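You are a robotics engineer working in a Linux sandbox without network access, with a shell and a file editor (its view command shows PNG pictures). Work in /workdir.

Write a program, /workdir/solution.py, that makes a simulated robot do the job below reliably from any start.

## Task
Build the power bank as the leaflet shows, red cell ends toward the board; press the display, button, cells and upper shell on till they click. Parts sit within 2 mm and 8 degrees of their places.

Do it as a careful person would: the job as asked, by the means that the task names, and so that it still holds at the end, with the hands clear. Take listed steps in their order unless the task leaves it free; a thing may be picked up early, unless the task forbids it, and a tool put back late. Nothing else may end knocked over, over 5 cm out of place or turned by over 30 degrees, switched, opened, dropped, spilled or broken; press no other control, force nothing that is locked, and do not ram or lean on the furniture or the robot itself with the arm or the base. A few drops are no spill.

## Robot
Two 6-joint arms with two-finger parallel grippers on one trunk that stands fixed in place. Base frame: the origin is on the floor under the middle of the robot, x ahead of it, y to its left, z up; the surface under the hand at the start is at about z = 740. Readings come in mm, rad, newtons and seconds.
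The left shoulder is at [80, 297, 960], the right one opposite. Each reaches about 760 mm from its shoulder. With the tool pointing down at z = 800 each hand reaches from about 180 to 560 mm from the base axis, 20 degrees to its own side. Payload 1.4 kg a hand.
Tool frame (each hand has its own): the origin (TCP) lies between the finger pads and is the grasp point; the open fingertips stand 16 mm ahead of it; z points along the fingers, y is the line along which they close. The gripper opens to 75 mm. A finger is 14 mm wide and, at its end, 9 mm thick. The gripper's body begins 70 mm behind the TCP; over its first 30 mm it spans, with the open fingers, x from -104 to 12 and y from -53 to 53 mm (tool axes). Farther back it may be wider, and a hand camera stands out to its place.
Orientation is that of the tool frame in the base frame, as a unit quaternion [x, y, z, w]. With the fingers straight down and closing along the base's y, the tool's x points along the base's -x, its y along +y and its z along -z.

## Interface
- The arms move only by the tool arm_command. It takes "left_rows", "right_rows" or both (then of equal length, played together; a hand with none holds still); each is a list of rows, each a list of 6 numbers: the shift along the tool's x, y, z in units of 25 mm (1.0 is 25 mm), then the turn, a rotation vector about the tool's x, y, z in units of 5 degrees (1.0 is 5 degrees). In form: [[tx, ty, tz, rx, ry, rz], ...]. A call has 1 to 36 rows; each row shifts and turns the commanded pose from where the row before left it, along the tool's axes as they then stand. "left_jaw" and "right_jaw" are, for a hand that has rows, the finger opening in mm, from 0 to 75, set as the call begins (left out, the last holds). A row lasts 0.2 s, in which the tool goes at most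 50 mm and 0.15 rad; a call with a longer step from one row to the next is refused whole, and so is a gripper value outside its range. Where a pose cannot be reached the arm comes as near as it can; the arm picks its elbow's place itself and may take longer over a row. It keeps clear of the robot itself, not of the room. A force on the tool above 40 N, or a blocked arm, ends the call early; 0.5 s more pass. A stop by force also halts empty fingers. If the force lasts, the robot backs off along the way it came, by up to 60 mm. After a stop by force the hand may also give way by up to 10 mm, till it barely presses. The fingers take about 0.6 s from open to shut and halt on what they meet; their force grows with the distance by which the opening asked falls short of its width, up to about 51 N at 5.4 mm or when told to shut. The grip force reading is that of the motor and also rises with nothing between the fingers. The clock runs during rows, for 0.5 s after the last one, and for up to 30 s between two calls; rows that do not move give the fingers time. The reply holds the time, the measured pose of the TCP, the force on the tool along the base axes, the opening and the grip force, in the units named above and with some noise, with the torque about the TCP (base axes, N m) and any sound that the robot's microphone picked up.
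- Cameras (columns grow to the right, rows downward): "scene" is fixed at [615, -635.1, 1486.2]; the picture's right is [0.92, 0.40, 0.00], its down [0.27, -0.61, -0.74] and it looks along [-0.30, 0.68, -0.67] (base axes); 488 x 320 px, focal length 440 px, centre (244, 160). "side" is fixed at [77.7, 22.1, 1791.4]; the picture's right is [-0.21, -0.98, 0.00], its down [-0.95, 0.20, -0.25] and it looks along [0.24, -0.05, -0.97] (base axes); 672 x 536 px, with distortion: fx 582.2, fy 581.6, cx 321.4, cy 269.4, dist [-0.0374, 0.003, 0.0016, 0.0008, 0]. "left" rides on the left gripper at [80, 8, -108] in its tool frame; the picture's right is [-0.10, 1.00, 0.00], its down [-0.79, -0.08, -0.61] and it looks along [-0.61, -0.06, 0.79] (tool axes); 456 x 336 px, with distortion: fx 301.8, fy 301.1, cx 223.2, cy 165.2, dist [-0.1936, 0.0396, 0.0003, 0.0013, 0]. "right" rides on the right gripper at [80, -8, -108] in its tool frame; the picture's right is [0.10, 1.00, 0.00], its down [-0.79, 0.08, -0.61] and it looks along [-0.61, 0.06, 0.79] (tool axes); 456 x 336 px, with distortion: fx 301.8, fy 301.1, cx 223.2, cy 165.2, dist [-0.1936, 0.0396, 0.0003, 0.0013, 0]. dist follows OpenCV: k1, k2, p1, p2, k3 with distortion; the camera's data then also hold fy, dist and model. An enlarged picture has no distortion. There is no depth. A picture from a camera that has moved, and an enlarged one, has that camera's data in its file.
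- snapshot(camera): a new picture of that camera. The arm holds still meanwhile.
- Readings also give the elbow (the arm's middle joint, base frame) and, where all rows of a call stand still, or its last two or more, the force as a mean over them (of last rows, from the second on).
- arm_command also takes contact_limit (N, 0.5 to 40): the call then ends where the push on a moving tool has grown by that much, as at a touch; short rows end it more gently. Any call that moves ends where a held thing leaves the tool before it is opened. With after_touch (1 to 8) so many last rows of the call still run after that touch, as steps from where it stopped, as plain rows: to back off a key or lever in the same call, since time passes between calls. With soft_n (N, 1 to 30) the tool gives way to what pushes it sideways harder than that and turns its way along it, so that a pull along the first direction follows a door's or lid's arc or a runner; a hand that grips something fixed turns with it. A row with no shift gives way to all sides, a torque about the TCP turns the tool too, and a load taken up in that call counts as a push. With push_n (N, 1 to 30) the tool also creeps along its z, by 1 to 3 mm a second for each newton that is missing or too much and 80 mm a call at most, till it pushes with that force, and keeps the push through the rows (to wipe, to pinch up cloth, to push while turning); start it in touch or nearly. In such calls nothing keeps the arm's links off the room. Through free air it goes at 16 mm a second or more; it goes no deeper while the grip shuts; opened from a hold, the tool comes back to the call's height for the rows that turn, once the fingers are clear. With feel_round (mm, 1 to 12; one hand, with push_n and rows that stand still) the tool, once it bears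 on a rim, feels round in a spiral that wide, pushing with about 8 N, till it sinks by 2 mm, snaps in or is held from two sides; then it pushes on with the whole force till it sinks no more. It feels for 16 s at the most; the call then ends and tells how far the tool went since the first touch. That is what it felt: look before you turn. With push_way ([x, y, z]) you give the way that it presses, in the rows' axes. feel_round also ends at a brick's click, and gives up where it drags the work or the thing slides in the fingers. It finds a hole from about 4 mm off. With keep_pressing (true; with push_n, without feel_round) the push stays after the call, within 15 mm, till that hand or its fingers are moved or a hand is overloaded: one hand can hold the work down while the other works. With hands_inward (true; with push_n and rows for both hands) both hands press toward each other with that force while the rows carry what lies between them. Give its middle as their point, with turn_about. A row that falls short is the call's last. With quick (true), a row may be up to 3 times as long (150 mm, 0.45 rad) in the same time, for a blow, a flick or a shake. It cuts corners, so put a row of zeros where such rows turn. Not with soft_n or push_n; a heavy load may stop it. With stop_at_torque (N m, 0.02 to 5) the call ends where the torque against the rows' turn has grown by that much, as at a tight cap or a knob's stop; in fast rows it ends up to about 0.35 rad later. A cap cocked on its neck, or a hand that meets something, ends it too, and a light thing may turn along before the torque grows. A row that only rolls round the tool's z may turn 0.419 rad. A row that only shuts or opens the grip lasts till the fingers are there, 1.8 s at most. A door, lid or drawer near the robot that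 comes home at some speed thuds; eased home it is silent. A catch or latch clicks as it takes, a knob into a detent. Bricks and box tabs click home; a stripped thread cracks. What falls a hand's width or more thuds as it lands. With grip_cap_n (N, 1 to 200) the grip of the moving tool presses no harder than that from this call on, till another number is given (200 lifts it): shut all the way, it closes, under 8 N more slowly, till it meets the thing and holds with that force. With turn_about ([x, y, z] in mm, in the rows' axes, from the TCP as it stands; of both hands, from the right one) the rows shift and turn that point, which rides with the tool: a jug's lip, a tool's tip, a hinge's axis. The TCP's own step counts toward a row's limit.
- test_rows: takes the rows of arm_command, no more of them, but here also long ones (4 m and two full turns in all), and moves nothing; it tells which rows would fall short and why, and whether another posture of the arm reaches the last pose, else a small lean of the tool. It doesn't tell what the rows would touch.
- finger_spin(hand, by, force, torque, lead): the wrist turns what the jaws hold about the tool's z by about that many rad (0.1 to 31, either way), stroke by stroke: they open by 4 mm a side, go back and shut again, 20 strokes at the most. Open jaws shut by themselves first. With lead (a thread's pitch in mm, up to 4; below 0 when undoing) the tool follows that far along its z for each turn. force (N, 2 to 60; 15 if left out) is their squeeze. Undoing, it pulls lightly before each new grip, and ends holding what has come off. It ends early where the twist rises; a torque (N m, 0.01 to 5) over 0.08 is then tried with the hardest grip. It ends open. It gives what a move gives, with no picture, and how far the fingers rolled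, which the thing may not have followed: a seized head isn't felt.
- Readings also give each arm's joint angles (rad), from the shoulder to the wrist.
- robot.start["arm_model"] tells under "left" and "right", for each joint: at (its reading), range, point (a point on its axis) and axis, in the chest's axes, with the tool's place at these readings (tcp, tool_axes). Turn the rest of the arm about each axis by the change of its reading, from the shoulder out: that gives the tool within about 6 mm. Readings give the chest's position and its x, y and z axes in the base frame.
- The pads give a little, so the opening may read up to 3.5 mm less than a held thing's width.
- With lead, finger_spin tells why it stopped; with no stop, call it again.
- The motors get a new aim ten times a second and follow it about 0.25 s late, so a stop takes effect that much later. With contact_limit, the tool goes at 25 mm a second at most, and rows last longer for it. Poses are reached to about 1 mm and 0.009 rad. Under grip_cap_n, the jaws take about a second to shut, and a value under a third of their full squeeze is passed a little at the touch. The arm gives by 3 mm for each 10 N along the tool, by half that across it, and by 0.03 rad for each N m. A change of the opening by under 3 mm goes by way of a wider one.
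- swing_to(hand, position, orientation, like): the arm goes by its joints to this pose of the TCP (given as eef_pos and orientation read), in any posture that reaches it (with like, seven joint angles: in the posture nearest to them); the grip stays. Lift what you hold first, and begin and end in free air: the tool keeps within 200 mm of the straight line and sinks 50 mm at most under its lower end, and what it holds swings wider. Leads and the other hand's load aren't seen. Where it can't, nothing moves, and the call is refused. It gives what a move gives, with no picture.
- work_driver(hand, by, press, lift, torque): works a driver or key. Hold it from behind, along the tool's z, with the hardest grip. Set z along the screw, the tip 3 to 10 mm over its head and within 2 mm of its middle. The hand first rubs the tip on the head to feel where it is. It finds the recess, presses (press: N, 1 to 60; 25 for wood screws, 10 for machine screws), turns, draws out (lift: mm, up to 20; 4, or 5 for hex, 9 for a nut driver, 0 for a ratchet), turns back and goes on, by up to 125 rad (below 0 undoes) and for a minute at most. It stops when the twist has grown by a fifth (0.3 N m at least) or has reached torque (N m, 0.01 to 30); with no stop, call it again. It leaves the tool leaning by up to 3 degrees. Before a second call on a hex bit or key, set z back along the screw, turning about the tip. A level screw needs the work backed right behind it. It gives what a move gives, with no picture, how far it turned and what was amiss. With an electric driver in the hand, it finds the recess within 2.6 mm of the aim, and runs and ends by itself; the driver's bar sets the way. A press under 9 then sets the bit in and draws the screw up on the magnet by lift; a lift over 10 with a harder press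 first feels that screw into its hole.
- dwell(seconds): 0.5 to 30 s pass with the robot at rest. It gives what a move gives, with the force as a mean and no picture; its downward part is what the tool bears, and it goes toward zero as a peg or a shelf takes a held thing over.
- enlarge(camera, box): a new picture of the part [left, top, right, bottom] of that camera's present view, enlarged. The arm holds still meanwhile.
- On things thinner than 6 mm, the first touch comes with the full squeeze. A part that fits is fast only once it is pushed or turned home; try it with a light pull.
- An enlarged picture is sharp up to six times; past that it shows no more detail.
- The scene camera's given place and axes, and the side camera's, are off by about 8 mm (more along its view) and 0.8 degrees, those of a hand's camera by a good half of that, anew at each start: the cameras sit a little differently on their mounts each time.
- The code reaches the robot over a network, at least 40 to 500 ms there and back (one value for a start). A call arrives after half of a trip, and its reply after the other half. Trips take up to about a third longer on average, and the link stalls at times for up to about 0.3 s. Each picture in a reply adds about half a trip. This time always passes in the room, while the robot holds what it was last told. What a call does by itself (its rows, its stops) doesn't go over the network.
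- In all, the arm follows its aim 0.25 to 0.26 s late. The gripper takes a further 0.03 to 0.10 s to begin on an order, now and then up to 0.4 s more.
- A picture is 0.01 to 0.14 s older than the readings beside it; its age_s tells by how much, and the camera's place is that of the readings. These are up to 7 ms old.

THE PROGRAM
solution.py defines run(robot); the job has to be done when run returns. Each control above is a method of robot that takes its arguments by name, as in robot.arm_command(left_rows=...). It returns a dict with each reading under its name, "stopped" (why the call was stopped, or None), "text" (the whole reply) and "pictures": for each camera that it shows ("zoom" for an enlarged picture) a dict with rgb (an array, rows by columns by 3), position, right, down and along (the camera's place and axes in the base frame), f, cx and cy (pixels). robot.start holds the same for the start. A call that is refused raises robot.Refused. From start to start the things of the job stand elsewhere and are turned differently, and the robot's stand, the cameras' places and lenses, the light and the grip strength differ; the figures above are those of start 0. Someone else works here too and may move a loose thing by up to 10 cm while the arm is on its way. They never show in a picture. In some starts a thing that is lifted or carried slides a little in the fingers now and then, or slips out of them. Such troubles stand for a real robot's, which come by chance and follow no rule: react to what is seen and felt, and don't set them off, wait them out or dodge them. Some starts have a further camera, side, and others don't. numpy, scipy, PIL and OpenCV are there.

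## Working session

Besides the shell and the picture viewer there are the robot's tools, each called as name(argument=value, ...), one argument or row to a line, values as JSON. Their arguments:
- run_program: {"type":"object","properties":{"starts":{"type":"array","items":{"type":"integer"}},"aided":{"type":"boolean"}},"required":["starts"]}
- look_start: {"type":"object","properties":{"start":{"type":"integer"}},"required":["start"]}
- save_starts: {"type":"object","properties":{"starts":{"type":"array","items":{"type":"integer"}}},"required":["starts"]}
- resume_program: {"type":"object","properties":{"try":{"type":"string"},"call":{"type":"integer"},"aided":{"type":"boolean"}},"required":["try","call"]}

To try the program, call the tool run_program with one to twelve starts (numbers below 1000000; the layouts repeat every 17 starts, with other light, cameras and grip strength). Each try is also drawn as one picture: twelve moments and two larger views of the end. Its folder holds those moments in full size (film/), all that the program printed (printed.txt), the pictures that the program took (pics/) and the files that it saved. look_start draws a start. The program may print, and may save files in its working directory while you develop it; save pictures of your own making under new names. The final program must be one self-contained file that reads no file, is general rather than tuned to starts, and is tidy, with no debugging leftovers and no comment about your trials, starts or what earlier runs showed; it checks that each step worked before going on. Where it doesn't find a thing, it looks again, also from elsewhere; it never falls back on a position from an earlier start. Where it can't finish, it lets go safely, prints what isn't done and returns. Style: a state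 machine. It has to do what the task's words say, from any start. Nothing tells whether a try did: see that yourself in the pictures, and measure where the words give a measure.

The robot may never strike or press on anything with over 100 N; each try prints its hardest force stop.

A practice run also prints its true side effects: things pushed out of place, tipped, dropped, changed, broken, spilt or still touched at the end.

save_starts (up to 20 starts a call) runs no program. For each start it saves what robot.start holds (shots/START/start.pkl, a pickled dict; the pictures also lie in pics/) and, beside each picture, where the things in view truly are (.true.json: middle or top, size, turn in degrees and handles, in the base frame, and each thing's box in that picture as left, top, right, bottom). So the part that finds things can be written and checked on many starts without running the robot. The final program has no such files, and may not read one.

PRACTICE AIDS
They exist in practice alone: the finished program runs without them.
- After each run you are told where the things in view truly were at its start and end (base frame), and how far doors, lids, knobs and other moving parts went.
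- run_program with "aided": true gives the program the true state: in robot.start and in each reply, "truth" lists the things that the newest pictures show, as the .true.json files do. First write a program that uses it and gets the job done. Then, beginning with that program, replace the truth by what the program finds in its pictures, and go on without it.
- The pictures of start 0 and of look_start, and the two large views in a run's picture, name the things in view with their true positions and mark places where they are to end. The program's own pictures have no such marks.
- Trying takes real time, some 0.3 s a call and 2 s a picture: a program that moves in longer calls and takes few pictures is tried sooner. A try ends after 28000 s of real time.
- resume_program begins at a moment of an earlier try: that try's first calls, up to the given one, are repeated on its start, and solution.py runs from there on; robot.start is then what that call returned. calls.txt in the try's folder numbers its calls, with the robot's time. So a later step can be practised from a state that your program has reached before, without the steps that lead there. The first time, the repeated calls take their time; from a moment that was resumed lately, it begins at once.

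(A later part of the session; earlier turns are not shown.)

```bash
cd /workdir; cat src/60_world.py src/80_plan.py
```

```text
# ---------------------------------------------------------------------------
# The things on the bench
# ---------------------------------------------------------------------------

BENCH_TOP, MAT_THICKNESS = 740.0, 3.0
FINGER_SHAPES = [Shape([(UNKNOWN, points) for _, points in finger_solids(0) if points[:, 1].mean() * sign > 0])
                 for sign in (1, -1)]
GRIPPER_BODY = Shape([box(UNKNOWN, (-104, 15), both(60), (-100, -58))])
BEAM = Shape([box(UNKNOWN, (-150, 167), both(435), (790, 860))])    # the arms stand on it


def robot_shapes(arm):
    """What a hand's camera may see of the robot."""
    hand = arm.pose()
    return [(BEAM, SAME), (GRIPPER_BODY, hand)] + [(shape, hand @ shift(y=sign * arm.width / 2))
                                                   for shape, sign in zip(FINGER_SHAPES, (1, -1))]


@dataclass
class Ground:
    """What a thing rests on: how far that rises over the bench, and the doubt in its height and its slope."""
    rise: float = 0.0
    mm: float = 0.3
    slope: float = 0.004


class Thing:
    """A part. Its node is its pose on the bench, or in the frame of the arm or the shell that carries it."""

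    def __init__(self, kind, belief):
        self.kind, self.belief = kind, belief
        self.node = belief.add(SAME, np.zeros(6))
        self.carrier = None
        self.known = self.confirmed = False

    def pose(self):
        return self.node.value if self.carrier is None else self.carrier.pose() @ self.node.value

    def middle(self):
        return apply(self.pose(), self.kind.shape.middle)

    def points(self):
        return apply(self.pose(), self.kind.shape.points)

    def hand_to(self, carrier):
        self.belief.assign(self.node, self.pose if carrier is None else lambda: inv(carrier.pose()) @ self.pose())
        self.carrier = carrier

    def grip(self, arm, grasp):
        """Takes in that the fingers have shut on it, and so drawn it square between them."""
        if grasp.rough:
            return self.swing_into(arm)
        self.hand_to(arm)
        across = np.abs(grasp.G[:3, 1])
        self.belief.loosen(self.node, np.r_[0.4 + 3 * across, 0.15 - 0.13 * across])

        def off_centre():
            D = self.node.value @ grasp.G
            return np.array([apply(D, FINGERTIP)[1], D[1, 0], D[1, 2]])

        self.belief.observe(off_centre, np.diag(np.array([0.15, 0.008, 0.015]) ** -2))

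    def swing_into(self, arm):
        """Takes in that the fingers have turned it on the bench till it was as narrow as their opening."""
        tips, closing = apply(arm.pose(), FINGERTIP), arm.pose()[:3, 1]

        def across(angle):
            return (apply(about(tips, Z, angle), self.points()) - tips) @ closing

        angle = min(np.arange(-90, 91) * DEG, key=lambda angle: abs(np.ptp(across(angle)) - arm.width) + 4 * abs(angle))
        moved = pose(-closing * (across(angle).min() + across(angle).max()) / 2) @ about(tips, Z, angle)
        self.belief.assign(self.node, lambda: moved @ self.node.value)
        self.hand_to(arm)
        self.loosen(4, 0.15, 1)

    def slack(self, mm, angle, off_plane=0.1):
        """The covariance of its sliding and turning so far between the pads or on the bench, and a share of it off them."""
        normal = self.node.value[1 if isinstance(self.carrier, Arm) else 2, :3]
        along = np.outer(normal, normal)
        plane, visible = np.eye(3) - along, np.diag([float(axis != self.kind.spin) for axis in range(3)])
        motion = block_diag(mm * (plane + off_plane * along), angle * visible @ (along + off_plane * plane))
        motion[:3] += np.cross(self.kind.shape.middle, motion[3:].T).T
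        return motion @ motion.T

    def loosen(self, *amounts):
        self.belief.loosen(self.node, self.slack(*amounts))

    def put(self, T, carrier=None, sigma=(20, 20, 20, 0.25, 0.25, 0.25)):
        """Forgets where it was and takes it to be about here."""
        self.carrier, self.known, self.node.value = carrier, True, T
        self.belief.loosen(self.node, sigma, keep=0)

    def rest(self, ground):
        """Takes in that it rests on some ground, but not in what is plainly seen to be otherwise."""
        face, points = self.kind.face_down(self.pose()), self.kind.shape.points
        foot = self.kind.shape.middle + face * ((points - self.kind.shape.middle) @ face).max()
        level = np.array([axis for axis in np.eye(3) if abs(axis @ face) < 0.5])
        sigma = np.array([ground.slope, ground.slope, ground.mm])
        if self.kind.spin is not None and not face[self.kind.spin]:
            sigma[:2][level[:, self.kind.spin] == 0] = 0.004

        def error():
            return np.r_[level @ self.pose()[2, :3], apply(self.pose(), foot)[2] - BENCH_TOP - ground.rise]

        odd = error() ** 2 > 9 * (self.belief.spread(error).diagonal() + sigma ** 2)
        self.belief.observe(error, np.diag(1 / (sigma ** 2 + odd * error() ** 2)))


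class World:
    def __init__(self, robot):
        self.belief = Belief()
        self.arms = [Arm(robot, self.belief, side) for side in ("left", "right")]
        self.things = [Thing(kind, self.belief) for kind in KINDS for _ in range(kind.number)]
        self.shell = self.things[0]
        self.seated = []    # the things that sit in their seats

    def riders(self, carrier):
        return [thing for thing in self.things if thing.known and thing.carrier is carrier]

    def loose(self, kind):
        return [thing for thing in self.things if thing.kind is kind and thing not in self.seated]

    def lying_on(self, base):
        """The loose things that lie on a thing, or in it."""
        outline = outline_of(base.points())
        depths = {thing: cv2.pointPolygonTest(outline, thing.middle()[:2].tolist(), True) for thing in self.riders(None)}
        return [thing for thing, depth in depths.items()
                if thing is not base and depth > -4 and thing.middle()[2] > base.middle()[2] + 1 - min(depth, 10) / 2]

    def lies_in(self, cell, seat):
        """Whether a loose cell lies the right way round in a seat, though perhaps propped up at one end."""
        off = inv(self.shell.pose() @ seat) @ cell.pose()
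        return off[0, 0] > 0.9 and abs(off[1, 0]) < 0.1 and (np.abs(off[:3, 3]) < (12, 4.5, 12)).all()

    def whole_shape(self, thing):
        """A thing's shape, with all that sits in it."""
        added = [(colour, apply(rider.node.value, points)) for rider in self.seated if rider.carrier is thing
                 for colour, points in rider.kind.solids]
        return Shape(thing.kind.solids + added) if added else thing.kind.shape

    def scene(self, arm, without=None):
        """What may hide a thing from an arm's camera, or show behind it."""
        gone = [without, *(self.seated if without is self.shell or not self.shell.known else ())]
        return robot_shapes(arm) + [(thing.kind.shape, thing.pose()) for thing in self.things
                                    if thing.known and thing not in gone]

    def take_in(self, arm, thing, picture, fit):
        back = inv(fit.T) @ picture.eye
        self.belief.observe(lambda: twist(back @ inv(arm.eye()) @ thing.pose()), fit.information, fit.pull)
        picture.eye = arm.eye()

    def find_fingers(self, arm):
        """Learns from the empty fingers how the camera sits on the hand, once both of them show clearly."""
        if arm.knows_fingers or self.riders(arm):
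            return
        picture = arm.picture(apply(arm.pose(), box(0, (0, 6), both(42), (-14, 16))[1]), 3)
        shape, picture.eye = Shape(finger_solids(arm.width)), arm.mount.value
        spread = self.belief.spread(lambda: inv(arm.mount.value))
        starts = (slide_shape(picture, shape, pose(mm * picture.eye[:3, 2]), (), picture.f / 13) for mm in range(-15, 16, 5))
        fit = max((fit_shape(picture, shape, T, SAME, spread) for T in starts), key=lambda fit: fit.support)
        if fit.support > 0.65:
            back, arm.knows_fingers = inv(fit.T) @ picture.eye, True
            self.belief.observe(lambda: twist(back @ inv(arm.mount.value)), fit.information, fit.pull)

    def doubt(self, arm, thing):
        """The covariance of a thing's pose as an arm's camera sees it."""
        return self.belief.spread(lambda: inv(arm.eye()) @ thing.pose())

    def measure(self, arm, thing, picture, slack, veils=()):
        """Seeks a thing in a picture where it should be, then up to `slack` mm from there; tells whether it is found."""
        picture.eye = arm.eye()
        shape, T, others = self.whole_shape(thing), thing.pose(), [*self.scene(arm, thing), *veils]
        spread = self.doubt(arm, thing)

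        def seek(mm):
            loose = spread + thing.slack(mm, min(mm / shape.reach, 0.2))
            reach = 2.5 * picture.scale(thing.middle()) * math.sqrt(loose.diagonal()[:3].max())
            return fit_shape(picture, shape, slide_shape(picture, shape, T, others, reach), T, loose, others)

        fit = seek(0.7)
        if fit.support < 0.85:
            fit = max((fit.support + 0.08, 0, fit), *((wide.support, 1, wide) for wide in [seek(slack / 2)]))[2]
        if fit.support < 0.5 or fit.count < (7 if fit.support > 0.8 else 15):
            return False
        stray = twist(inv(T) @ fit.T)
        if stray @ np.linalg.solve(np.eye(6) + fit.information @ spread, fit.information @ stray) > 20:
            moved = np.linalg.norm(apply(fit.T, shape.middle) - apply(T, shape.middle))
            thing.loosen(0.3 + moved, 0.005 + np.linalg.norm(stray[3:]))
        self.take_in(arm, thing, picture, fit)
        return True

    def see(self, arm, thing, slack=6.0, points=None):
        """Measures a thing in a new picture of it, or of these points."""
        margin = 3 + slack + 2 * math.sqrt(self.doubt(arm, thing).diagonal()[:3].max())
        return self.measure(arm, thing, arm.picture(thing.points() if points is None else points, margin), slack)

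    def seat_error(self, arm, thing, seat):
        """How far from its seat a part shows, in mm across the line of sight; endless where it does not show there."""
        shape = thing.kind.shape
        veil = Shape([box(UNKNOWN, *zip(shape.low - 2, shape.high + 2))])
        thing.put(seat, self.shell, np.zeros(6))
        picture = arm.picture(thing.points(), 26)
        if thing.kind is not UPPER and not self.measure(arm, self.shell, picture, 14, [(veil, thing.pose())]):
            return math.inf
        T, others, scale = thing.pose(), self.scene(arm, thing), picture.scale(thing.middle())
        fits = [fit_shape(picture, shape, start, T, thing.slack(mm, 0.03 * mm, 1), others)
                for start, mm in ((T, 1.2), (slide_shape(picture, shape, T, others, 7 * scale), 4))]
        fit = fits[fits[1].support > fits[0].support + 0.1]
        thing.loosen(3, 0.1, 1)
        if fit.support < 0.45:
            return math.inf
        self.take_in(arm, thing, picture, fit)
        moved = picture.project(apply(fit.T, shape.points)) - picture.project(apply(T, shape.points))
        return float(np.linalg.norm(moved, axis=1).max() / scale)


# ---------------------------------------------------------------------------
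# Planning: which hand takes a part how, and whether it must be set down on the way
# ---------------------------------------------------------------------------

# With the fingertips on the bench, the heels touch it at one lean and the camera at another; each lies so far from them.
HEEL_LEAN, HEEL_REACH, CAMERA_LEAN, CAMERA_REACH = 22 * DEG, 54.0, 50 * DEG, 150.0
CARRY_HEIGHT = BENCH_TOP + 45
HOME = np.array([300.0, 0.0])
AWKWARD, FAIR, HOPELESS = 8.0, 15.0, 100.0


def workable(poses, width, floor):
    """Hand poses with their fingertips kept off the floor and their lean limited to suit, and what that costs."""
    lean = np.arctan2(-poses[:, 2, 0], -poses[:, 2, 2])
    slant = np.abs(poses[:, 2, 1])
    height = poses[:, 2, :3] @ FINGERTIP + poses[:, 2, 3] - slant * (width / 2 + FINGER_THICKNESS + 3) - floor - 0.8
    corner = FINGER_WIDTH / 2 * np.abs(np.sin(lean.clip(-HEEL_LEAN - 0.07, CAMERA_LEAN + 0.04)))
    room = np.clip(height, corner, 14)
    excess = lean - np.clip(lean, -HEEL_LEAN - room / HEEL_REACH, CAMERA_LEAN + room / CAMERA_REACH)
    upright = np.tile(np.eye(4), (len(poses), 1, 1))
    upright[:, :3, :3] = Rotation.from_rotvec(np.outer(excess, Y)).as_matrix()
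    poses = poses @ shift(*FINGERTIP) @ upright @ shift(*-FINGERTIP)
    rise = np.clip(corner - height, 0, None)
    poses[:, 2, 3] += rise
    fine = (np.abs(excess) < 13 * DEG) & (slant < 0.4) & (rise < corner + 2.5 * np.cos(lean))
    return poses, np.where(fine, rise / 6 + 3 * np.abs(excess), np.inf)


def sight_cost(arm, poses, points):
    """The cost of hand poses from which the robot's beam hides these points, or what is about them."""
    eyes = (poses @ arm.mount.value)[:, :3, 3]
    share = (BEAM.high[2] - points[..., 2]) / np.maximum(eyes[:, 2] - points[..., 2], 1)
    return np.clip(BEAM.high[0] + 6 - points[..., 0] - share.clip(0, 1) * (eyes - points)[:, 0], 0, None)


def rough_grasps(thing, arm):
    """Grasps for where the hand can only just get to a part: far out, or close by the robot's beam. They are not square
    to the part, which turns as the fingers shut.

    The fingertips should go some way past its widest place, or it may be squeezed out ahead of them. Where they
    cannot, a long, thin part can still be caught by its nearest corner.
    """
    T, points = thing.pose(), thing.points()
    bearing, tall = heading(thing.middle() - SHOULDER * (1, arm.sign, 1)), np.ptp(points[:, 2])
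    depths, grasps = (6, 9, 13, 20) + (0,) * (thing.kind.spin is None), []
    for yaw, lean, depth in itertools.product(np.arange(-36, 37, 6), np.array([-26, 30, 42, 50, 55]) * DEG, depths):
        frame, sine = turn(Z, (bearing if lean > 0 else math.pi) + yaw * DEG), abs(math.sin(lean))
        x, y, z = apply(inv(frame), points).T
        across = (y.min() + y.max()) / 2
        widest = x[np.abs(y - across) > np.ptp(y) / 2 - 0.3].min()
        front = min(widest + depth, x.mean() + 12) if depth else x.min() + 9
        height = max(min(8 + 4 * (lean > CAMERA_LEAN + 0.05), 0.7 * tall), FINGER_WIDTH / 2 * sine + 1)
        corner = min((tall - 2 - height) / sine, FINGER_WIDTH / 2) * math.cos(lean)
        tips = hand_pose((front - corner, across, z.min() + height), math.pi * (lean < 0), lean)
        G = inv(T) @ frame @ tips @ shift(*-FINGERTIP)
        skew = math.acos(min(np.abs(G[:3, 1]).max(), 1))
        risk = 500 / depth ** 2 if depth else 30 - min(np.ptp(y) / 4, x.mean() - x.min())
        grasps.append(Grasp(G, np.ptp(y), False, 5 * skew + risk + max(np.ptp(y) - 60, 0) / 2, True))
    return grasps


@dataclass
class Move:
    thing: Thing
    arm: Arm
    grasp: Grasp
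    origin: np.ndarray      # the part's pose where it is taken, turned in the way that goes with the grasp
    direct: bool            # whether it goes into the shell without being set down
    cost: float
    hover: float = 0.0      # how far over the grasp the hand lines up
    width: float = 0.0      # the opening at which the fingers took hold


class Planner:
    def __init__(self, world, room):
        self.world, self.room = world, room
        self.failures = []      # arms, poses in which they did not get on, and how much that tells against like poses

    def clearance(self, *without):
        return Clearance(self.room, [thing for thing in self.world.things if thing.known and thing not in without
                                     and thing.carrier not in (*without, *self.world.arms)])

    def hand_costs(self, clearance, arm, poses, width):
        """The cost of hand poses, which is the higher the more they are like those that have failed."""
        costs = 1 + clearance.cost(arm, poses, width)
        for T, price in ((T, price) for by, T, price in self.failures if by is arm):
            near = np.linalg.norm(poses[:, :2, 3] - T[:2, 3], axis=1) < 20
            costs += price * near * np.exp(7 * ((poses[:, :3, :3] * T[:3, :3]).sum((1, 2)) - 3))
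        return costs

    def grasp_costs(self, clearance, kind, grasps, rests):
        """For each pose of a part at rest, each arm and each grasp: the cost of that hand pose."""
        floors = np.array([apply(T, kind.shape.points)[:, 2].min() for T in rests])
        costs = np.full((len(rests), 2, len(grasps)), np.inf)
        for number, grasp in enumerate(grasps):
            poses, cost = workable(rests @ grasp.G, grasp.width, floors)
            some = np.flatnonzero(np.isfinite(cost))
            hovering = shift(z=14) @ poses[some]
            for side, arm in enumerate(self.world.arms if len(some) else ()):
                costs[some, side, number] = (cost[some] + grasp.cost * (not grasp.fits)
                                             + sight_cost(arm, hovering, (poses[some] @ shift(*FINGERTIP))[:, :3, 3])
                                             + self.hand_costs(clearance, arm, poses[some], grasp.width))
        return costs

    def seat_costs(self, clearance, grasps, seats):
        """As grasp_costs, for putting a part into its seat."""
        costs = np.full((len(seats), 2, len(grasps)), np.inf)
        for number, grasp in enumerate(grasps):
            for side, arm in enumerate(self.world.arms if grasp.fits else ()):
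                costs[:, side, number] = grasp.cost + self.hand_costs(clearance, arm, seats @ grasp.G, grasp.width)
        return costs

    def resting_places(self, clearance, kind, faces):
        """Poses in which a part could be set down on bare bench, at places spread about the middle."""
        taken = np.float32(~self.room.bench | (clearance.wide > BENCH_TOP))
        crowded = np.float32(cv2.dilate(clearance.tops, disc(36)) > 0)
        half = math.ceil(kind.shape.reach / GRID) + 1
        places = []
        for face, yaw in itertools.product(faces, np.arange(0, 360, 15 if kind.shape.reach > 50 else 30)):
            T = kind.resting(face, (0, 0, 0), yaw * DEG)
            foot = np.zeros((2 * half + 1,) * 2, np.float32)
            cv2.fillConvexPoly(foot, np.int32(np.rint(outline_of(apply(T, kind.shape.points))[:, ::-1] / GRID)) + half, 1)
            free = (cv2.filter2D(taken, -1, foot) < 0.5) & (MAP_CELLS[..., 0] > 220)
            fits, crowding = MAP_CELLS[free], cv2.filter2D(crowded, -1, foot / foot.sum())[free]
            for wish in itertools.product((290, 370, 440), (-200, -70, 70, 200)) if len(fits) else ():
                places.append(shift(*fits[(np.linalg.norm(fits - wish, axis=1) + 200 * crowding).argmin()], BENCH_TOP) @ T)
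        return np.unique(np.reshape(places, (-1, 4, 4)), axis=0)

    def can_seat(self, arm, hand, width):
        """Whether an arm can take this pose over the shell."""
        loads = self.world.riders(arm)
        return self.clearance(self.world.shell, *loads).cost(arm, hand[None], width)[0] < HOPELESS / 2

    def shell_costs(self, poses, steps):
        """For poses of the lower shell: the cost of the hardest of these steps."""
        clearance = Clearance(self.room, [])
        return np.max([self.seat_costs(clearance, kind.grasps, poses @ seat).min((1, 2)) for kind, seat in steps], 0)

    def plan(self, things, steps):
        """The first move on the cheapest way to bring one of these parts into its seat; it may be to move another away.

        For the lower shell: to a place at which all the steps can be done.
        """
        kind, grasps = things[0].kind, things[0].kind.grasps
        move = self.cheapest(things, steps, grasps)
        for thing in things if move.cost > FAIR and kind.shape.reach < 50 else ():
            rough = [grasp for arm in self.world.arms for grasp in rough_grasps(thing, arm)]
            costs = self.grasp_costs(self.clearance(thing), kind, rough, thing.pose()[None]).min((0, 1))
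            more = kind.grasps + [rough[k] for k in np.argsort(costs)[:8]]
            if (other := self.cheapest([thing], steps, more)).cost <= move.cost:
                move, grasps = other, more
        return move if move.cost < FAIR else self.make_room(move, steps, grasps)

    def make_room(self, move, steps, grasps):
        """The move that takes away a part which is in the way of this move, or else this move."""
        def pick_cost(*without):
            return self.grasp_costs(self.clearance(thing, *without), thing.kind, grasps, origins).min()

        thing = move.thing
        origins = thing.pose() @ np.array(thing.kind.turns)
        near = [other for other in self.world.riders(None)
                if other is not thing and distance(other.pose(), thing.pose()) < 200 and not self.world.lying_on(other)]
        other = min(near, key=pick_cost, default=thing)
        if pick_cost(other) < pick_cost() - 8:
            return min(move, self.removal(other, steps), key=lambda move: move.cost)
        return move

    def removal(self, thing, steps):
        """The move that sets a part down elsewhere, till its turn comes."""
        return self.cheapest([thing], steps, thing.kind.grasps, False)

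    def touch(self, thing, seat):
        """The move that brings a hand over a part which lies at its seat, as if the hand had put it there."""
        costs = self.seat_costs(self.clearance(self.world.shell, thing), thing.kind.grasps, seat[None])[0]
        side, number = np.unravel_index(costs.argmin(), costs.shape)
        return Move(thing, self.world.arms[side], thing.kind.grasps[number], seat, True, costs.min())

    def ways(self, things, steps, grasps):
        """For a part that is held, by each arm and in each grasp: the costs of seating it at once, and of going on by
        way of each of some resting places; and those places."""
        kind, shell = things[0].kind, self.world.shell
        upright = all(kind.face_down(thing.pose()) is kind.faces[0] for thing in things)
        clearance = self.clearance(*things[:1] if len(things) == 1 else ())
        places = self.resting_places(clearance, kind, kind.faces[:1] if upright else kind.faces)
        costs = self.grasp_costs(clearance, kind, grasps, places) + 1
        if kind is LOWER:
            finish, resting = np.full(costs.shape[1:], np.inf), 5 * self.shell_costs(places, steps)
        else:
            seat = shell.pose() @ next(seat for fitted, seat in steps if fitted is kind)
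            finish = self.seat_costs(self.clearance(shell, *things), grasps, seat[None])[0]
            resting = np.full(len(places), np.inf)
        for _ in range(4):
            held = np.minimum(finish, (costs + resting[:, None, None]).min(0, initial=np.inf))
            resting = np.minimum(resting, (costs + held).min((1, 2)))
        return finish, costs + resting[:, None, None], places

    def cheapest(self, things, steps, grasps, due=True):
        finish, onward, _ = self.ways(things, steps, grasps)
        finish = np.where(due, finish, np.inf)
        held, moves = np.minimum(finish, onward.min(0, initial=np.inf)), []
        for thing in things:
            origins = thing.pose() @ np.array(thing.kind.turns)
            total = held + self.grasp_costs(self.clearance(thing), thing.kind, grasps, origins)
            alike, side, number = np.unravel_index(total.argmin(), total.shape)
            moves.append(Move(thing, self.world.arms[side], grasps[number], origins[alike],
                              bool(finish[side, number] <= held[side, number] < np.inf), total.min()))
        return min(moves, key=lambda move: move.cost)

    def place_for(self, move, steps):
        """Where best to set down the part that is held; where it came from, if nothing else will do."""
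        thing = move.thing
        present = Grasp(inv(thing.node.value), move.width, False, HOPELESS)
        _, onward, places = self.ways([thing], steps, thing.kind.grasps + [present])
        costs = onward[:, self.world.arms.index(move.arm), -1]
        return places[costs.argmin()] if np.isfinite(costs).any() else move.origin

    def view_of(self, point):
        """An arm, and a pose from which its camera shows all about a point, clear of the fingers."""
        clearance, views = self.clearance(), []
        for arm in self.world.arms:
            target = apply(arm.mount.value, (0, -60, 340))
            turns = [hand_pose((0, 0, 0), yaw * DEG, lean * DEG) for yaw in range(-90, 91, 15) for lean in range(-30, 31, 10)]
            poses = np.array([shift(*point) @ T @ shift(*-target) for T in turns])
            steepness = poses[:, 2, :3] @ unit(target - arm.mount.value[:3, 3])
            costs = (self.hand_costs(clearance, arm, poses, OPEN) + sight_cost(arm, poses, point - 20 * X)
                     + 8 * steepness + poses[:, 0, 0] + 10 * bool(self.world.riders(arm)))
            views.append((costs.min(), arm.side, arm, poses[costs.argmin()]))
        return min(views)[2:]

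    def routes(self, arm, goal):
        """Ways from where a hand is to a goal, the best first: up, across by the joints, and down; some of them bowed."""
        start, clearance = arm.pose(), self.clearance()
        load = np.vstack([finger_corners(arm.width), *(apply(thing.node.value, thing.kind.shape.corners)
                                                       for thing in self.world.riders(arm))])
        first, last = joints_for(start, arm.sign), joints_for(goal, arm.sign)
        shares = np.linspace(0, 1, 2 + int(np.abs((last - first) * (18, 14, 12, 10, 9, 9)).max()))
        level = np.array([tool_at(first + share * (last - first), arm.sign) for share in shares])
        lowest = (level[:, 2, :3] @ np.vstack([load, CAMERA_POINTS, BODY_POINTS]).T).min(1)
        level[:, 2, 3] = np.maximum(start[2, 3] + shares * (goal[2, 3] - start[2, 3]), CARRY_HEIGHT - lowest)
        bow = np.sqrt(np.sin(math.pi * shares).clip(0))
        homeward = HOME - level[:, :2, 3]
        homeward /= np.maximum(np.linalg.norm(homeward, axis=1, keepdims=True), 100)
        routes = []
        for pull, lift in itertools.product((0, 50, 110), (0, 60)):
            path = level.copy()
            path[:, :3, 3] += bow[:, None] * np.c_[pull * homeward, np.full(len(path), lift)]
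            cost = clearance.body_cost(path, load) + np.minimum(arm.reach_cost(path), 3)
            routes.append((cost.max() + cost.mean() + (pull + lift) / 100, len(routes), path))
        for _, _, path in sorted(routes):
            yield [T for A, B in zip([start, *path], [*path, goal]) for T in between(A, B)]
```

```bash
cd /workdir; cat src/10_geom.py src/50_arm.py; cat dev/hooks.py; cat dev/ed.py
```

```text
import contextlib
import itertools
import math
from collections import Counter
from dataclasses import dataclass, replace

import cv2
import numpy as np
from scipy.linalg import block_diag
from scipy.spatial import ConvexHull
from scipy.spatial.transform import Rotation

# ---------------------------------------------------------------------------
# Poses: 4 x 4 matrices, in mm and rad
# ---------------------------------------------------------------------------

X, Y, Z = np.eye(3)
SAME = np.eye(4)
DEG = math.pi / 180


def rot(vector):
    return cv2.Rodrigues(np.asarray(vector, float))[0]


def rotvec(matrix):
    (xx, xy, xz), (yx, yy, yz), (zx, zy, zz) = matrix[:3, :3].tolist()
    axis, cosine = (zy - yz, xz - zx, yx - xy), xx + yy + zz - 1
    if cosine < -1.8:
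        return Rotation.from_matrix(matrix[:3, :3]).as_rotvec()
    sine = math.hypot(*axis) + 1e-300
    return np.array(axis) * (math.atan2(sine, cosine) / sine)


def pose(position=(0, 0, 0), rotation=np.eye(3)):
    T = SAME.copy()
    T[:3, :3] = rotation
    T[:3, 3] = position
    return T


def shift(x=0.0, y=0.0, z=0.0):
    return pose((x, y, z))


def turn(axis, angle):
    return pose(rotation=rot(np.asarray(axis, float) * angle))


def about(point, axis, angle):
    return pose(point) @ turn(axis, angle) @ pose(-point)


def inv(T):
    return pose(-T[:3, :3].T @ T[:3, 3], T[:3, :3].T)


def apply(T, points):
    return np.asarray(points, float) @ T[:3, :3].T + T[:3, 3]


def twist(T):
    """A pose as six numbers: its shift and its rotation vector."""
    return np.concatenate([T[:3, 3], rotvec(T)])


def untwist(six):
    return pose(six[:3], rot(six[3:]))


def unit(vector):
    return np.asarray(vector, float) / np.linalg.norm(vector)


def wrap(angle):
    return (angle + math.pi) % (2 * math.pi) - math.pi


def heading(vector):
    return math.atan2(vector[1], vector[0])


def angle_between(a, b):
    return math.acos(np.clip(unit(a) @ unit(b), -1, 1))


def rotation_onto(a, b):
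    """The least rotation that takes direction a to direction b."""
    axis = np.cross(a, b)
    size = np.linalg.norm(axis)
    return rot(axis / size * angle_between(a, b)) if size > 1e-9 else np.eye(3)


def distance(A, B):
    return float(np.linalg.norm(A[:3, 3] - B[:3, 3]))


def outline_of(points, count=1):
    """So many points on each side of the outline that these points have from above."""
    hull = cv2.convexHull(np.float32(points[:, :2]))[:, 0]
    return np.linspace(hull, np.roll(hull, 1, 0), count).reshape(-1, 2)


# ---------------------------------------------------------------------------
# The arms. Joints: azimuth, shoulder, elbow, wrist pitch, wrist tilt, roll
# ---------------------------------------------------------------------------

SHOULDER = np.array([60.0, 300.0, 960.0])
SHOULDER_OUT, UPPER_ARM, FOREARM, FOREARM_BEND, WRIST_LINK = 20.0, 264.0, 252.2, 0.2402, 74.0
WRIST_IN_TOOL = np.array([-44.05, 0.0, -166.3])
JOINT_LOW = np.array([-2.4, -1.45, 0.55, -1.45, -1.4, -1.95])
JOINT_HIGH = np.array([2.4, 1.95, 2.95, 1.45, 1.4, 1.95])
USUAL_PLACE = (400.0, 300.0, 760.0)
EASY_ELBOW = 1.15     # an arm that is stretched farther is hard to steer
JOINT_DRAG = np.array([0, 0.013, 0.010, 0.010, 0, 0])
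DITHER = np.array([0.02, 0, 0, 0, 0.035, 0.04])
PLAY = np.array([1.2, 1.2, 1.2, 0.005, 0.005, 0.005])
MOST_TRIM = np.array([10, 10, 14, 0.05, 0.05, 0.05])
SETTLE_DROP = 25.0
CLEAR_HEIGHT = 870.0
OPEN = 75.0


def hand_pose(position, yaw=0.0, lean=0.0):
    """Fingers down and the camera toward the robot; a lean above zero points the fingers away from the camera."""
    return pose(position) @ turn(Z, yaw) @ turn(Y, math.pi - lean)


def tool_at(joints, sign):
    azimuth, shoulder, elbow, wrist, tilt, roll = joints.tolist()
    fore, pitch = shoulder + elbow - FOREARM_BEND, shoulder + elbow + wrist
    out = SHOULDER_OUT + UPPER_ARM * math.sin(shoulder) + FOREARM * math.sin(fore) + WRIST_LINK * math.sin(pitch)
    up = UPPER_ARM * math.cos(shoulder) + FOREARM * math.cos(fore) + WRIST_LINK * math.cos(pitch)
    axes = rot((0, 0, azimuth)) @ rot((0, pitch, 0)) @ rot((tilt, 0, 0)) @ rot((0, 0, roll))
    centre = SHOULDER * (1, sign, 1) + (out * math.cos(azimuth), out * math.sin(azimuth), up)
    return pose(centre - axes @ WRIST_IN_TOOL, axes)


def joints_for(T, sign, least_elbow=FOREARM_BEND):
    """The joints that bring the tool to a pose, or as near as the stretched arm comes; for one pose or many."""
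    x, z = T[..., :3, 0], T[..., :3, 2]
    centre = T[..., :3, 3] + T[..., :3, :3] @ WRIST_IN_TOOL - SHOULDER * (1, sign, 1)
    azimuth = np.arctan2(centre[..., 1], centre[..., 0])
    c, s = np.cos(azimuth), np.sin(azimuth)
    pitch = np.arctan2(z[..., 0] * c + z[..., 1] * s, z[..., 2]) % (2 * math.pi)
    tilt = np.arcsin(np.clip(z[..., 0] * s - z[..., 1] * c, -1, 1))
    out = np.hypot(centre[..., 0], centre[..., 1]) - SHOULDER_OUT - WRIST_LINK * np.sin(pitch)
    up = centre[..., 2] - WRIST_LINK * np.cos(pitch)
    bend = np.arccos(np.clip((out ** 2 + up ** 2 - UPPER_ARM ** 2 - FOREARM ** 2) / (2 * UPPER_ARM * FOREARM), -1, 1))
    bend = np.maximum(bend, least_elbow - FOREARM_BEND)
    shoulder = np.arctan2(out, up) - np.arctan2(FOREARM * np.sin(bend), UPPER_ARM + FOREARM * np.cos(bend))
    elbow = bend + FOREARM_BEND
    unrolled = np.stack([np.cos(pitch) * c, np.cos(pitch) * s, -np.sin(pitch)], -1)
    roll = np.arctan2((np.cross(unrolled, x) * z).sum(-1), (unrolled * x).sum(-1))
    return np.stack([azimuth, shoulder, elbow, pitch - shoulder - elbow, tilt, roll], -1)


def camera_mount(sign):
    position = np.array([80.0, 8.0 * sign, -108.0])
    along = unit(-4 * Z - position)
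    right = unit(np.cross(along, Z))
    return pose(position, np.c_[right, np.cross(along, right), along])


def between(A, B, step=30.0, angle=0.12):
    """Poses on the straight way from A to B, B included."""
    way, swing = B[:3, 3] - A[:3, 3], rotvec(inv(A) @ B)
    count = max(1, math.ceil(max(np.linalg.norm(way) / step, np.linalg.norm(swing) / angle)))
    return [pose(A[:3, 3] + way * k / count, A[:3, :3] @ rot(swing * k / count)) for k in range(1, count + 1)]


class Blocked(Exception):
    """A move was stopped on its way."""


class Arm:
    """One arm with its hand camera. Its methods take true poses; `command` is what the robot has been told."""

    def __init__(self, robot, belief, side):
        self.robot, self.belief, self.side = robot, belief, side
        self.sign = 1 if side == "left" else -1
        self.lens = robot.start["pictures"][side]
        self.size = np.array(np.shape(self.lens["rgb"])[1::-1])
        self.offsets = belief.add(np.zeros(6), [0.015, 0.018, 0.02, 0.05, 0.035, 0.045])
        self.sag = belief.add(np.zeros(4), [0.015, 0.02, 0.02, 0.025])
        # In front of the shoulder the tool is about where it is read, whatever the joints' offsets: the stand makes up for them.
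        usual = joints_for(hand_pose(USUAL_PLACE), 1)
        self.stand = belief.add(-2 * Z, [2.5, 2.5, 4])
        belief.assign(self.stand, lambda: self.stand.value + (tool_at(usual, 1) - tool_at(usual + self.offsets.value, 1))[:3, 3])
        self.play = belief.add(np.eye(4), PLAY)
        self.mount = belief.add(camera_mount(self.sign), [3.5, 3.5, 5, 0.005, 0.005, 0.005])
        self.balance = self.joints = self.angles = None
        self.trim = np.zeros(6)
        self.clicked = self.knows_fingers = False
        self.take(robot.start)
        self.command = tool_at(self.joints, self.sign)

    def take(self, reply):
        """Takes in a reply's readings. The farther the arm has gone, the less holds of what was known of its play."""
        self.angles = a = [float(angle) for angle in reply[self.side + "_joint angles"]]
        joints = np.array([-self.sign * a[0], a[1], a[3], a[4], self.sign * (math.pi / 2 - a[5]), -self.sign * a[6]])
        if self.joints is not None:
            keep = math.exp(-np.linalg.norm((joints - self.joints) * (4, 4, 3, 2, 2, 1)))
            self.play.value = untwist(keep * twist(self.play.value))
            self.belief.loosen(self.play, PLAY * math.sqrt(1.08 - keep ** 2), keep)
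        self.joints, self.width, self.push = joints, reply[self.side + "_width"], reply[self.side + "_force"][2]
        self.listen(reply)

    def listen(self, reply):
        heard = " ".join(line for line in reply["text"].splitlines() if line.startswith("heard"))
        self.clicked |= "snap" in heard or "click" in heard

    def bend(self, joints):
        """By how much the true joints differ from their readings."""
        _, shoulder, elbow, wrist, tilt, _ = joints.tolist()
        hand = 0.5 * math.sin(shoulder + elbow + wrist)
        fore = hand + 0.85 * math.sin(shoulder + elbow - FOREARM_BEND) - 0.7
        levers = np.array([fore + 0.9 * math.sin(shoulder) - 0.5, fore, hand, 0.3 * math.sin(tilt)])
        return self.offsets.value + np.r_[0, self.sag.value * levers, 0]

    def pose_at(self, joints):
        """The tool's true pose at these readings, but for the play."""
        return pose(self.stand.value) @ tool_at(joints + self.bend(joints), self.sign)

    def true_joints(self, poses):
        return joints_for(pose(-self.stand.value) @ poses, self.sign)

    def pose(self):
        return self.pose_at(self.joints) @ self.play.value

    def eye(self):
        return self.pose() @ self.mount.value

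    def reach_cost(self, poses):
        """Low where the arm has room to move about these poses, endless where it cannot take them."""
        joints = self.true_joints(poses)
        readings = joints - self.offsets.value
        spare = np.minimum(readings - JOINT_LOW, JOINT_HIGH - readings).min(-1)
        possible = (spare > 0) & (joints[..., 2] > JOINT_LOW[2]) & (poses[..., 1, 3] * self.sign > -140)
        stretch = np.clip((EASY_ELBOW - readings[..., 2]) / 0.16, 0, None)
        return np.where(possible, np.clip(1 - spare / 0.2, 0, 1) ** 2 + stretch ** 2, np.inf)

    def reading_for(self, T, sinking=0):
        """The read pose for a true one, with what friction takes while the tool sinks (1), rises (-1) or rests (0)."""
        joints = self.true_joints(T)
        drag = JOINT_DRAG * np.tanh((self.true_joints(shift(z=-1) @ T) - joints) / 4e-4)
        return tool_at(joints - self.bend(joints) + sinking * drag, self.sign)

    def aim(self, T, sinking=0, lead=None):
        """The command for a true pose."""
        lead = self.trim if lead is None else lead
        command = shift(*lead[:3]) @ self.reading_for(T, sinking) @ pose(rotation=rot(lead[3:]))
        low, high = JOINT_LOW - 0.04, JOINT_HIGH + 0.04
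        return tool_at(np.clip(joints_for(command, self.sign, low[2]), low, high), self.sign)

    def gets_to(self, T):
        """Whether the joints' limits let the tool come within a little of a true pose."""
        return distance(self.pose_at(joints_for(self.aim(T, 0, np.zeros(6)), self.sign)), T) < 2.5

    def lead(self):
        """How far the command lies ahead of the tool: a shift along the base's axes and a turn about the tool's."""
        read = self.reading_for(self.pose())
        return np.r_[self.command[:3, 3] - read[:3, 3], rotvec(inv(read) @ self.command)]

    def retrim(self, gain=1.0):
        """After settling, learns how far the command has to lie from where the tool is to be."""
        self.trim = np.clip(self.trim + gain * (self.lead() - self.trim), -MOST_TRIM, MOST_TRIM)

    def rows(self, commands):
        steps = [twist(inv(A) @ B) for A, B in zip([self.command, *commands], commands)]
        return {self.side + "_rows": (steps / np.repeat([25, 5 * DEG], 3)).tolist()}

    def can_follow(self, commands, onward=None):
        """Asks whether these commands are in reach and, with a pose to go on to, the way there and the swaying on it."""
        some = commands[::-1 - len(commands) // 30][::-1]
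        for T in () if onward is None else (some[-1], self.aim(shift(z=SETTLE_DROP + 10) @ onward), self.aim(onward)):
            some += [tool_at(joints_for(T, self.sign) + sway * DITHER, self.sign) for sway in (-1, 1)]
        return "every row is in reach" in self.robot.test_rows(**self.rows(some))["text"]

    def send(self, commands, **options):
        steps = []
        for T in commands:
            steps += between(steps[-1] if steps else self.command, T, 40, 0.145)
        for first in range(0, len(steps), 36):
            some = steps[first:first + 36]
            reply = self.robot.arm_command(**self.rows(some), **options)
            self.command = some[-1]
            self.take(reply)
            if reply["stopped"] or "out of reach" in reply["text"]:
                raise Blocked(f"the {self.side} arm was stopped: {reply['stopped'] or 'out of reach'}")

    def swing(self, T):
        """Goes to a pose in free air by the joints. The command, which drifts with the rows, is then known exactly again."""
        command = self.aim(T)
        self.take(self.robot.swing_to(hand=self.side, like=self.angles, position=command[:3, 3].tolist(),
                                      orientation=Rotation.from_matrix(command[:3, :3]).as_quat().tolist()))
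        self.command = command

    def back_off(self):
        """After a stop, at which the robot has changed its command: gets clear and finds the command again."""
        outward = unit((self.pose()[:3, 3] - SHOULDER * (1, self.sign, 1)) * (1, 1, 0))
        rise = np.clip(CLEAR_HEIGHT - self.pose()[2, 3], 0, 60)
        for way in (rise * Z, 30 * (X + Z), 30 * (outward + Z), 30 * (Z - outward), 40 * X):
            self.command = tool_at(self.joints, self.sign)
            with contextlib.suppress(Blocked):
                self.send([shift(*way * share) @ self.command for share in (0.1, 0.3, 0.6, 1, 1)])
            with contextlib.suppress(self.robot.Refused):
                return self.swing(self.pose())

    def settle(self, T):
        """Comes down onto a pose, swaying less and less, so that friction leaves the arm alike each time.

        Like all fine moves, it ends with the strain taken off the joints, which would else creep on.
        """
        rests = 1 - np.arange(25) / 24
        sinking = [joints_for(self.aim(shift(z=SETTLE_DROP * rest) @ T, 1), self.sign) for rest in rests]
        sways = [tool_at(joints + DITHER * rests[k] * (-1) ** (k // 2), self.sign) for k, joints in enumerate(sinking)]
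        self.send(sways + 2 * sways[-1:] + [self.aim(T)])

    def move_by(self, way, step=2.5):
        """Goes on in a straight line from a settled pose."""
        here, lead = self.pose(), self.lead()
        goal = pose(way) @ here
        path = [self.aim(T, -unit(way)[2], lead) for T in [here] + between(here, goal, step)]
        self.send(path + 2 * path[-1:] + [self.aim(goal, 0, lead)])

    def lower_to(self, height):
        """Goes down till the tool is at this height or something holds it back; gives the mm that are left."""
        top, sent = self.pose()[2, 3], 0.0
        friction = max(np.linalg.norm(self.pose()[:2, 3] - SHOULDER[:2] * (1, self.sign)) / 50, 8)
        while (left := self.pose()[2, 3] - height) > 0.8 and sent - (top - height - left) < friction:
            step = left - 2 if left > 6 else max(left, 1.5)
            self.move_by(-step * Z)
            sent += step
        return left

    def lift_to(self, height):
        """Goes straight up till the tool is at least at this height."""
        for _ in range(3):
            if (left := height - self.pose()[2, 3]) > 0:
                self.move_by((left + 6) * Z, 4)

    def press(self, force, lowest):
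        """Pushes down till a click is heard, the force is reached or the tool has sunk too far; then eases off."""
        lead = self.lead()
        command = self.aim(self.pose(), 1, lead)
        for depth in np.arange(3, 3 * force, 3):
            if self.clicked or self.push > force or self.pose()[2, 3] < lowest:
                break
            self.send([shift(z=-depth) @ command] * 2)
        self.send(between(self.command, self.aim(self.pose(), 0, lead), 8))

    def jaws(self, width, force=200):
        self.send([self.command], **{self.side + "_jaw": float(np.clip(width, 0, OPEN))}, grip_cap_n=force)

    def pixels(self, points):
        """Where points lie in the camera's own, distorted view, in shares of its width and height."""
        local = apply(inv(self.eye()), points)
        flat = np.clip(local[:, :2] / np.maximum(local[:, 2:], 20), -1, 1)
        square = (flat ** 2).sum(1, keepdims=True)
        k1, k2 = self.lens.get("dist", np.zeros(2))[:2]
        return ((self.lens["cx"], self.lens["cy"]) + self.lens["f"] * flat * (1 + k1 * square + k2 * square ** 2)) / self.size

    def picture(self, points=None, margin=0.0):
        """A new picture, enlarged so far that it just shows these points and so many mm about them."""
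        middle, share = np.full(2, 0.5), 1.0
        if points is not None:
            pad = margin * self.lens["f"] / max(np.median(apply(inv(self.eye()), points)[:, 2]), 20) / self.size
            low, high = np.clip(self.pixels(points).min(0) - pad, 0, 1), np.clip(self.pixels(points).max(0) + pad, 0, 1)
            share = max((high - low).max(), 0.2)
            middle = np.clip((low + high) / 2, share / 2, 1 - share / 2)
        frame = np.rint(np.r_[(middle - share / 2) * self.size, (middle + share / 2) * self.size]).astype(int)
        reply = self.robot.enlarge(camera=self.side, box=frame.tolist())
        self.listen(reply)
        data = reply["pictures"]["zoom"]
        if self.balance is None:
            self.balance = bench_tone(data["rgb"])
        return Picture(data, USUAL_BENCH_TONE if self.balance is None else self.balance, self.eye())


# ---- development hooks ----
import pickle, time, os, traceback
NAMES={'white lower shell':LOWER,'black contact bar':BAR,'yellow torch module':TORCH,'green charger board':BOARD,'blue charge display':DISPLAY,'red button cap':BUTTON,'purple cell':CELL,'grey upper shell':UPPER}
DEV=dict(calls=0,n=0,truth=[],log=[],replies=[],t0=time.time());NOTES=open('notes.txt','w')
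def note(*a):
    def f(x):
        if isinstance(x,np.ndarray) and x.shape==(6,): return '[%.1f %.1f %.1f | %.1f %.1f %.1f]'%(*x[:3],*x[3:]/DEG)
        if isinstance(x,np.ndarray): return str(np.round(x,1).tolist())
        return '%.2f'%x if isinstance(x,float) else str(x)
    NOTES.write('%d %s\n'%(DEV['calls'],' '.join(map(f,a))));NOTES.flush()
class Proxy:
    def __init__(s,robot): s.robot=robot;s.start=robot.start;s.Refused=robot.Refused;DEV['truth']=robot.start.get('truth',[])
    def __getattr__(s,name):
        def call(**k):
            if DEV['calls']>DEV.get('cap',2200): raise RuntimeError('call cap')
            try: r=getattr(s.robot,name)(**k)
            except s.Refused as e:
                DEV['calls']+=1;DEV['replies'].append(('refused',k,str(e)));note('REFUSED',name,str(e)[:200]);raise
            DEV['calls']+=1
            DEV['replies'].append((name,k,dict(r,pictures={c:{a:b for a,b in p.items() if a!='rgb'} for c,p in r.get('pictures',{}).items()})))
            if r.get('truth'):DEV['truth']=r['truth']
            extra=[l for l in r['text'].split('\n') if l and not l.startswith(('left_','right_','time_s','chest','left joints','right joints','truth','head pan','stops so far'))]
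            if extra and name!='enlarge' and 'every row is in' not in r['text'] or any('heard' in l for l in extra):note('REPLY',r.get('stopped'),[l[:150] for l in extra])
            return r
        return call
def overlay(pic,items,others=(),text=''):
    im=np.clip(pic.rgb,0,255).astype('u1')
    for shape,T in items:
        o=find_outline(pic,shape,T,others)
        if not len(o.points): continue
        off,cl=find_edges(pic,o,3)
        for p,a,c in zip(o.pixels,off,cl):
            cv2.circle(im,tuple(int(round(v*16)) for v in p),12,(0,255,0) if abs(a)<1.3 and c>.15 else (255,0,255),-1,cv2.LINE_AA,4)
    cv2.putText(im,text,(4,14),0,0.5,(255,255,0),1)
    return im
def save_overlay(picture,shape,T,others,name,text):
    DEV['n']+=1;cv2.imwrite('m%03d_%d_%s.jpg'%(DEV['calls'],DEV['n'],name[:3]),overlay(picture,[(shape,T)],others,'%d %s %s'%(DEV['calls'],name,text))[...,::-1])
def record(world,arm,thing,picture,fit,ok,what):
    DEV['log'].append(dict(call=DEV['calls'],what=what,kind=thing.kind.name,ok=ok,support=fit.support,side=arm.side,balance=arm.balance,f=picture.f,centre=picture.centre,eye=picture.eye,T=fit.T,width=arm.width,hand=arm.pose(),me=world.things.index(thing),
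        seated=[world.things.index(t) for t in world.seated],
        things=[(t.kind.name,t.pose(),'arm' if isinstance(t.carrier,Arm) else 'shell' if t.carrier else None) if t.known else None for t in world.things]))
_fit=fit_shape
def fit_shape(picture,shape,T,prior,spread,others=(),*a,**k):
    f=_fit(picture,shape,T,prior,spread,others,*a,**k);DEV['fit']=(f,shape,others,prior);DEV['fits']=DEV.get('fits',[])[-3:]+[f];return f
_take=World.take_in
def take_in(self,arm,thing,picture,fit):
    f,shape,others,prior=DEV['fit']
    save_overlay(picture,shape,fit.T,others,thing.kind.name,'%.2f %d'%(fit.support,fit.count));record(self,arm,thing,picture,fit,True,'take')
    note('  see',thing.kind.name,fit.support,fit.count,twist(inv(prior)@fit.T))
    _take(self,arm,thing,picture,fit)
World.take_in=take_in
_measure=World.measure
def measure(self,arm,thing,picture,*a,**k):
    ok=_measure(self,arm,thing,picture,*a,**k)
    if not ok:
        f,shape,others,prior=DEV['fit'];f=max(DEV['fits'][-2:],key=lambda f:f.support)
        save_overlay(picture,shape,f.T,others,thing.kind.name,'FAIL %.2f %d'%(f.support,f.count));record(self,arm,thing,picture,f,False,'measure')
        note('UNSEEN',thing.kind.name,f.support,f.count,twist(inv(prior)@f.T))
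    return ok
World.measure=measure
_rec=recognise
def recognise(picture,kind,shape,point,others,tumbled=False):
    m=_rec(picture,kind,shape,point,others,tumbled)
    note('  rec',kind.name+'*'*tumbled,m.sure(),float(m.likeness),m.fit.support,m.fit.count,float(m.in_view),apply(m.fit.T,shape.middle),kind.face_down(m.fit.T))
    if not m.sure() and m.likeness>-1: save_overlay(picture,shape,m.fit.T,others,kind.name,'NO %.2f %.2f'%(m.likeness,m.fit.support))
    return m
_choose=Job.choose
def choose(self):
    if not DEV.get('listed') and self.room.drawn and not self.missing():
        DEV['listed']=True
        for t in self.world.things: note('THING',t.kind.name,*((t.middle(),heading(t.pose()[:3,0])/DEG,t.kind.face_down(t.pose())) if t.known else ['MISSING']))
        if DEV.get('survey_only'): return None
    return _choose(self)
Job.choose=choose
def run(robot):
    job=Job(Proxy(robot));DEV['job']=job
    try: job.run()
    except Exception: note(traceback.format_exc());print('CRASH',traceback.format_exc()[-300:])
    finally:
        for a in job.world.arms: note(a.side,'offsets',(a.offsets.value*1000).round().tolist(),'sag',a.sag.value*1000,'stand',a.stand.value)
        note('real time',time.time()-DEV['t0']);pickle.dump(DEV['log'],open('log.pkl','wb'));pickle.dump((robot.start,DEV['replies']),open('replies.pkl','wb'))
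def sub(f,a,b,n=1):
    f='/workdir/src/'+f if '/' not in f else f
    s=open(f).read();assert s.count(a)>=1,(f,a);open(f,'w').write(s.replace(a,b) if n==0 else s.replace(a,b,n))
def cut(f,a,b,new):
    """replaces from the start of a up to the start of b"""
    f='/workdir/src/'+f if '/' not in f else f
    s=open(f).read();i=s.index(a);j=s.index(b,i+1) if b else len(s);open(f,'w').write(s[:i]+new+s[j:])
```

```bash
cd /workdir; ls runs | tail -15; cat dev/n.sh; cat dev/onto.py; cat dev/s.py | head -30
```

```text
041_start2
041_start3
041_start9
042_start10
042_start12
042_start14
042_start2
042_start3
042_start9
043_start1
043_start10
043_start11
043_start12
043_start13
043_start5
#!/bin/bash
# n.sh run from to : notes without the detail lines
grep -v "  see\|  rec\|THING" /workdir/runs/$1/notes.txt | awk -v a=${2:-0} -v b=${3:-99999} '$1>=a && $1<=b' | cut -c1-${4:-150}
# ---- provoke parts that fall on the shell ----
STEPS=(STEPS[1],)+STEPS[5:9]
_insert=Job.insert
def insert(self):
    thing,arm,n=self.move.thing,self.move.arm,len(self.seated)
    rng=DEV.setdefault('rng',np.random.default_rng(int(abs(self.robot.start['left_eef_pos'][0]*1000))))
    if n in DEV.setdefault('done',{0}): return _insert(self)
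    DEV['done'].add(n)
    if thing.kind is CELL and rng.random()<0.0: return _insert(self)
    T=shift(*rng.normal(0,5,2),-rng.uniform(0,20))@arm.pose()
    T=about(T[:3,3],Z,rng.normal(0,0.1))@T
    arm.send([arm.aim(T)]*2)
    note('DROP',thing.kind.name,twist(inv(self.seat())@thing.pose()))
    arm.jaws(arm.width+12);arm.move_by(25*Z,10);arm.jaws(0)
    thing.node.value=inv(arm.pose())@shift(z=-25)@thing.pose()
    raise Blocked('provoked')
Job.insert=insert
DEV['cap']=1000
"""s.py pattern: one line per move"""
import sys,glob,re
for d in sorted(glob.glob('/workdir/runs/'+sys.argv[1])):
    print('==',d.split('/')[-1],open(d+'/printed.txt').read().strip()[-110:].replace('\n',' | '));out=[];al=0
    lo,hi=(int(sys.argv[2]),int(sys.argv[3])) if len(sys.argv)>3 else (0,1e9)
    for l in open(d+'/notes.txt'):
        w=l.split()
        if len(w)<2 or not w[0].isdigit() or not lo<=int(w[0])<=hi: continue
        nums=lambda:re.findall(r'-?\d+\.\d+|inf',l)
        if w[1]=='align': al+=1;continue
        if w[1] in('see','rec','THING','in','left','right','real','width'): continue
        if al: out.append('a%d'%al);al=0
        if w[1]=='MOVE': out.append('\n%s %s %s%s%s %.0f:'%(w[0],w[2][:4],w[-4][0].upper(),w[-3],'' if w[-2]=='True' else '~',float(w[-1])))
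        elif w[1]=='at': n=nums();out.append('g(%.0f,%.0f,%.0f)'%tuple(map(float,n[:3])))
        elif w[1]=='down': n=nums();out.append('D%.0f(%.1f,%.1f)'%tuple(map(float,n[:3])))
        elif w[1]=='caught?': out.append('c%.0f'%float(nums()[-1])+'?'*(w[2]=='False'))
        elif w[1]=='pushed': n=nums();out.append('PUSH(%.0f,%.0f,%.0f)'%tuple(map(float,n[:3])))
        elif w[1]=='BLIND': out.append('B')
        elif w[1]=='pressed': out.append('P%.0f'%float(nums()[2]))
        elif w[1]=='fingertips': out.append('F%.0f'%float(nums()[2]))
        elif w[1]=='INSPECT': out.append('I=%s'%nums()[0])
        elif w[1]=='set': out.append('aside')
        elif w[1]=='UNSEEN': out.append('?'+w[2][:3])
        elif w[1]=='REPLY': out.append('!' if 'snap' in l else '<%s>'%l[10:70].strip())
        else: out.append('<%s>'%l[:80].strip())
    print(' '.join(out).lstrip('\n'))
```

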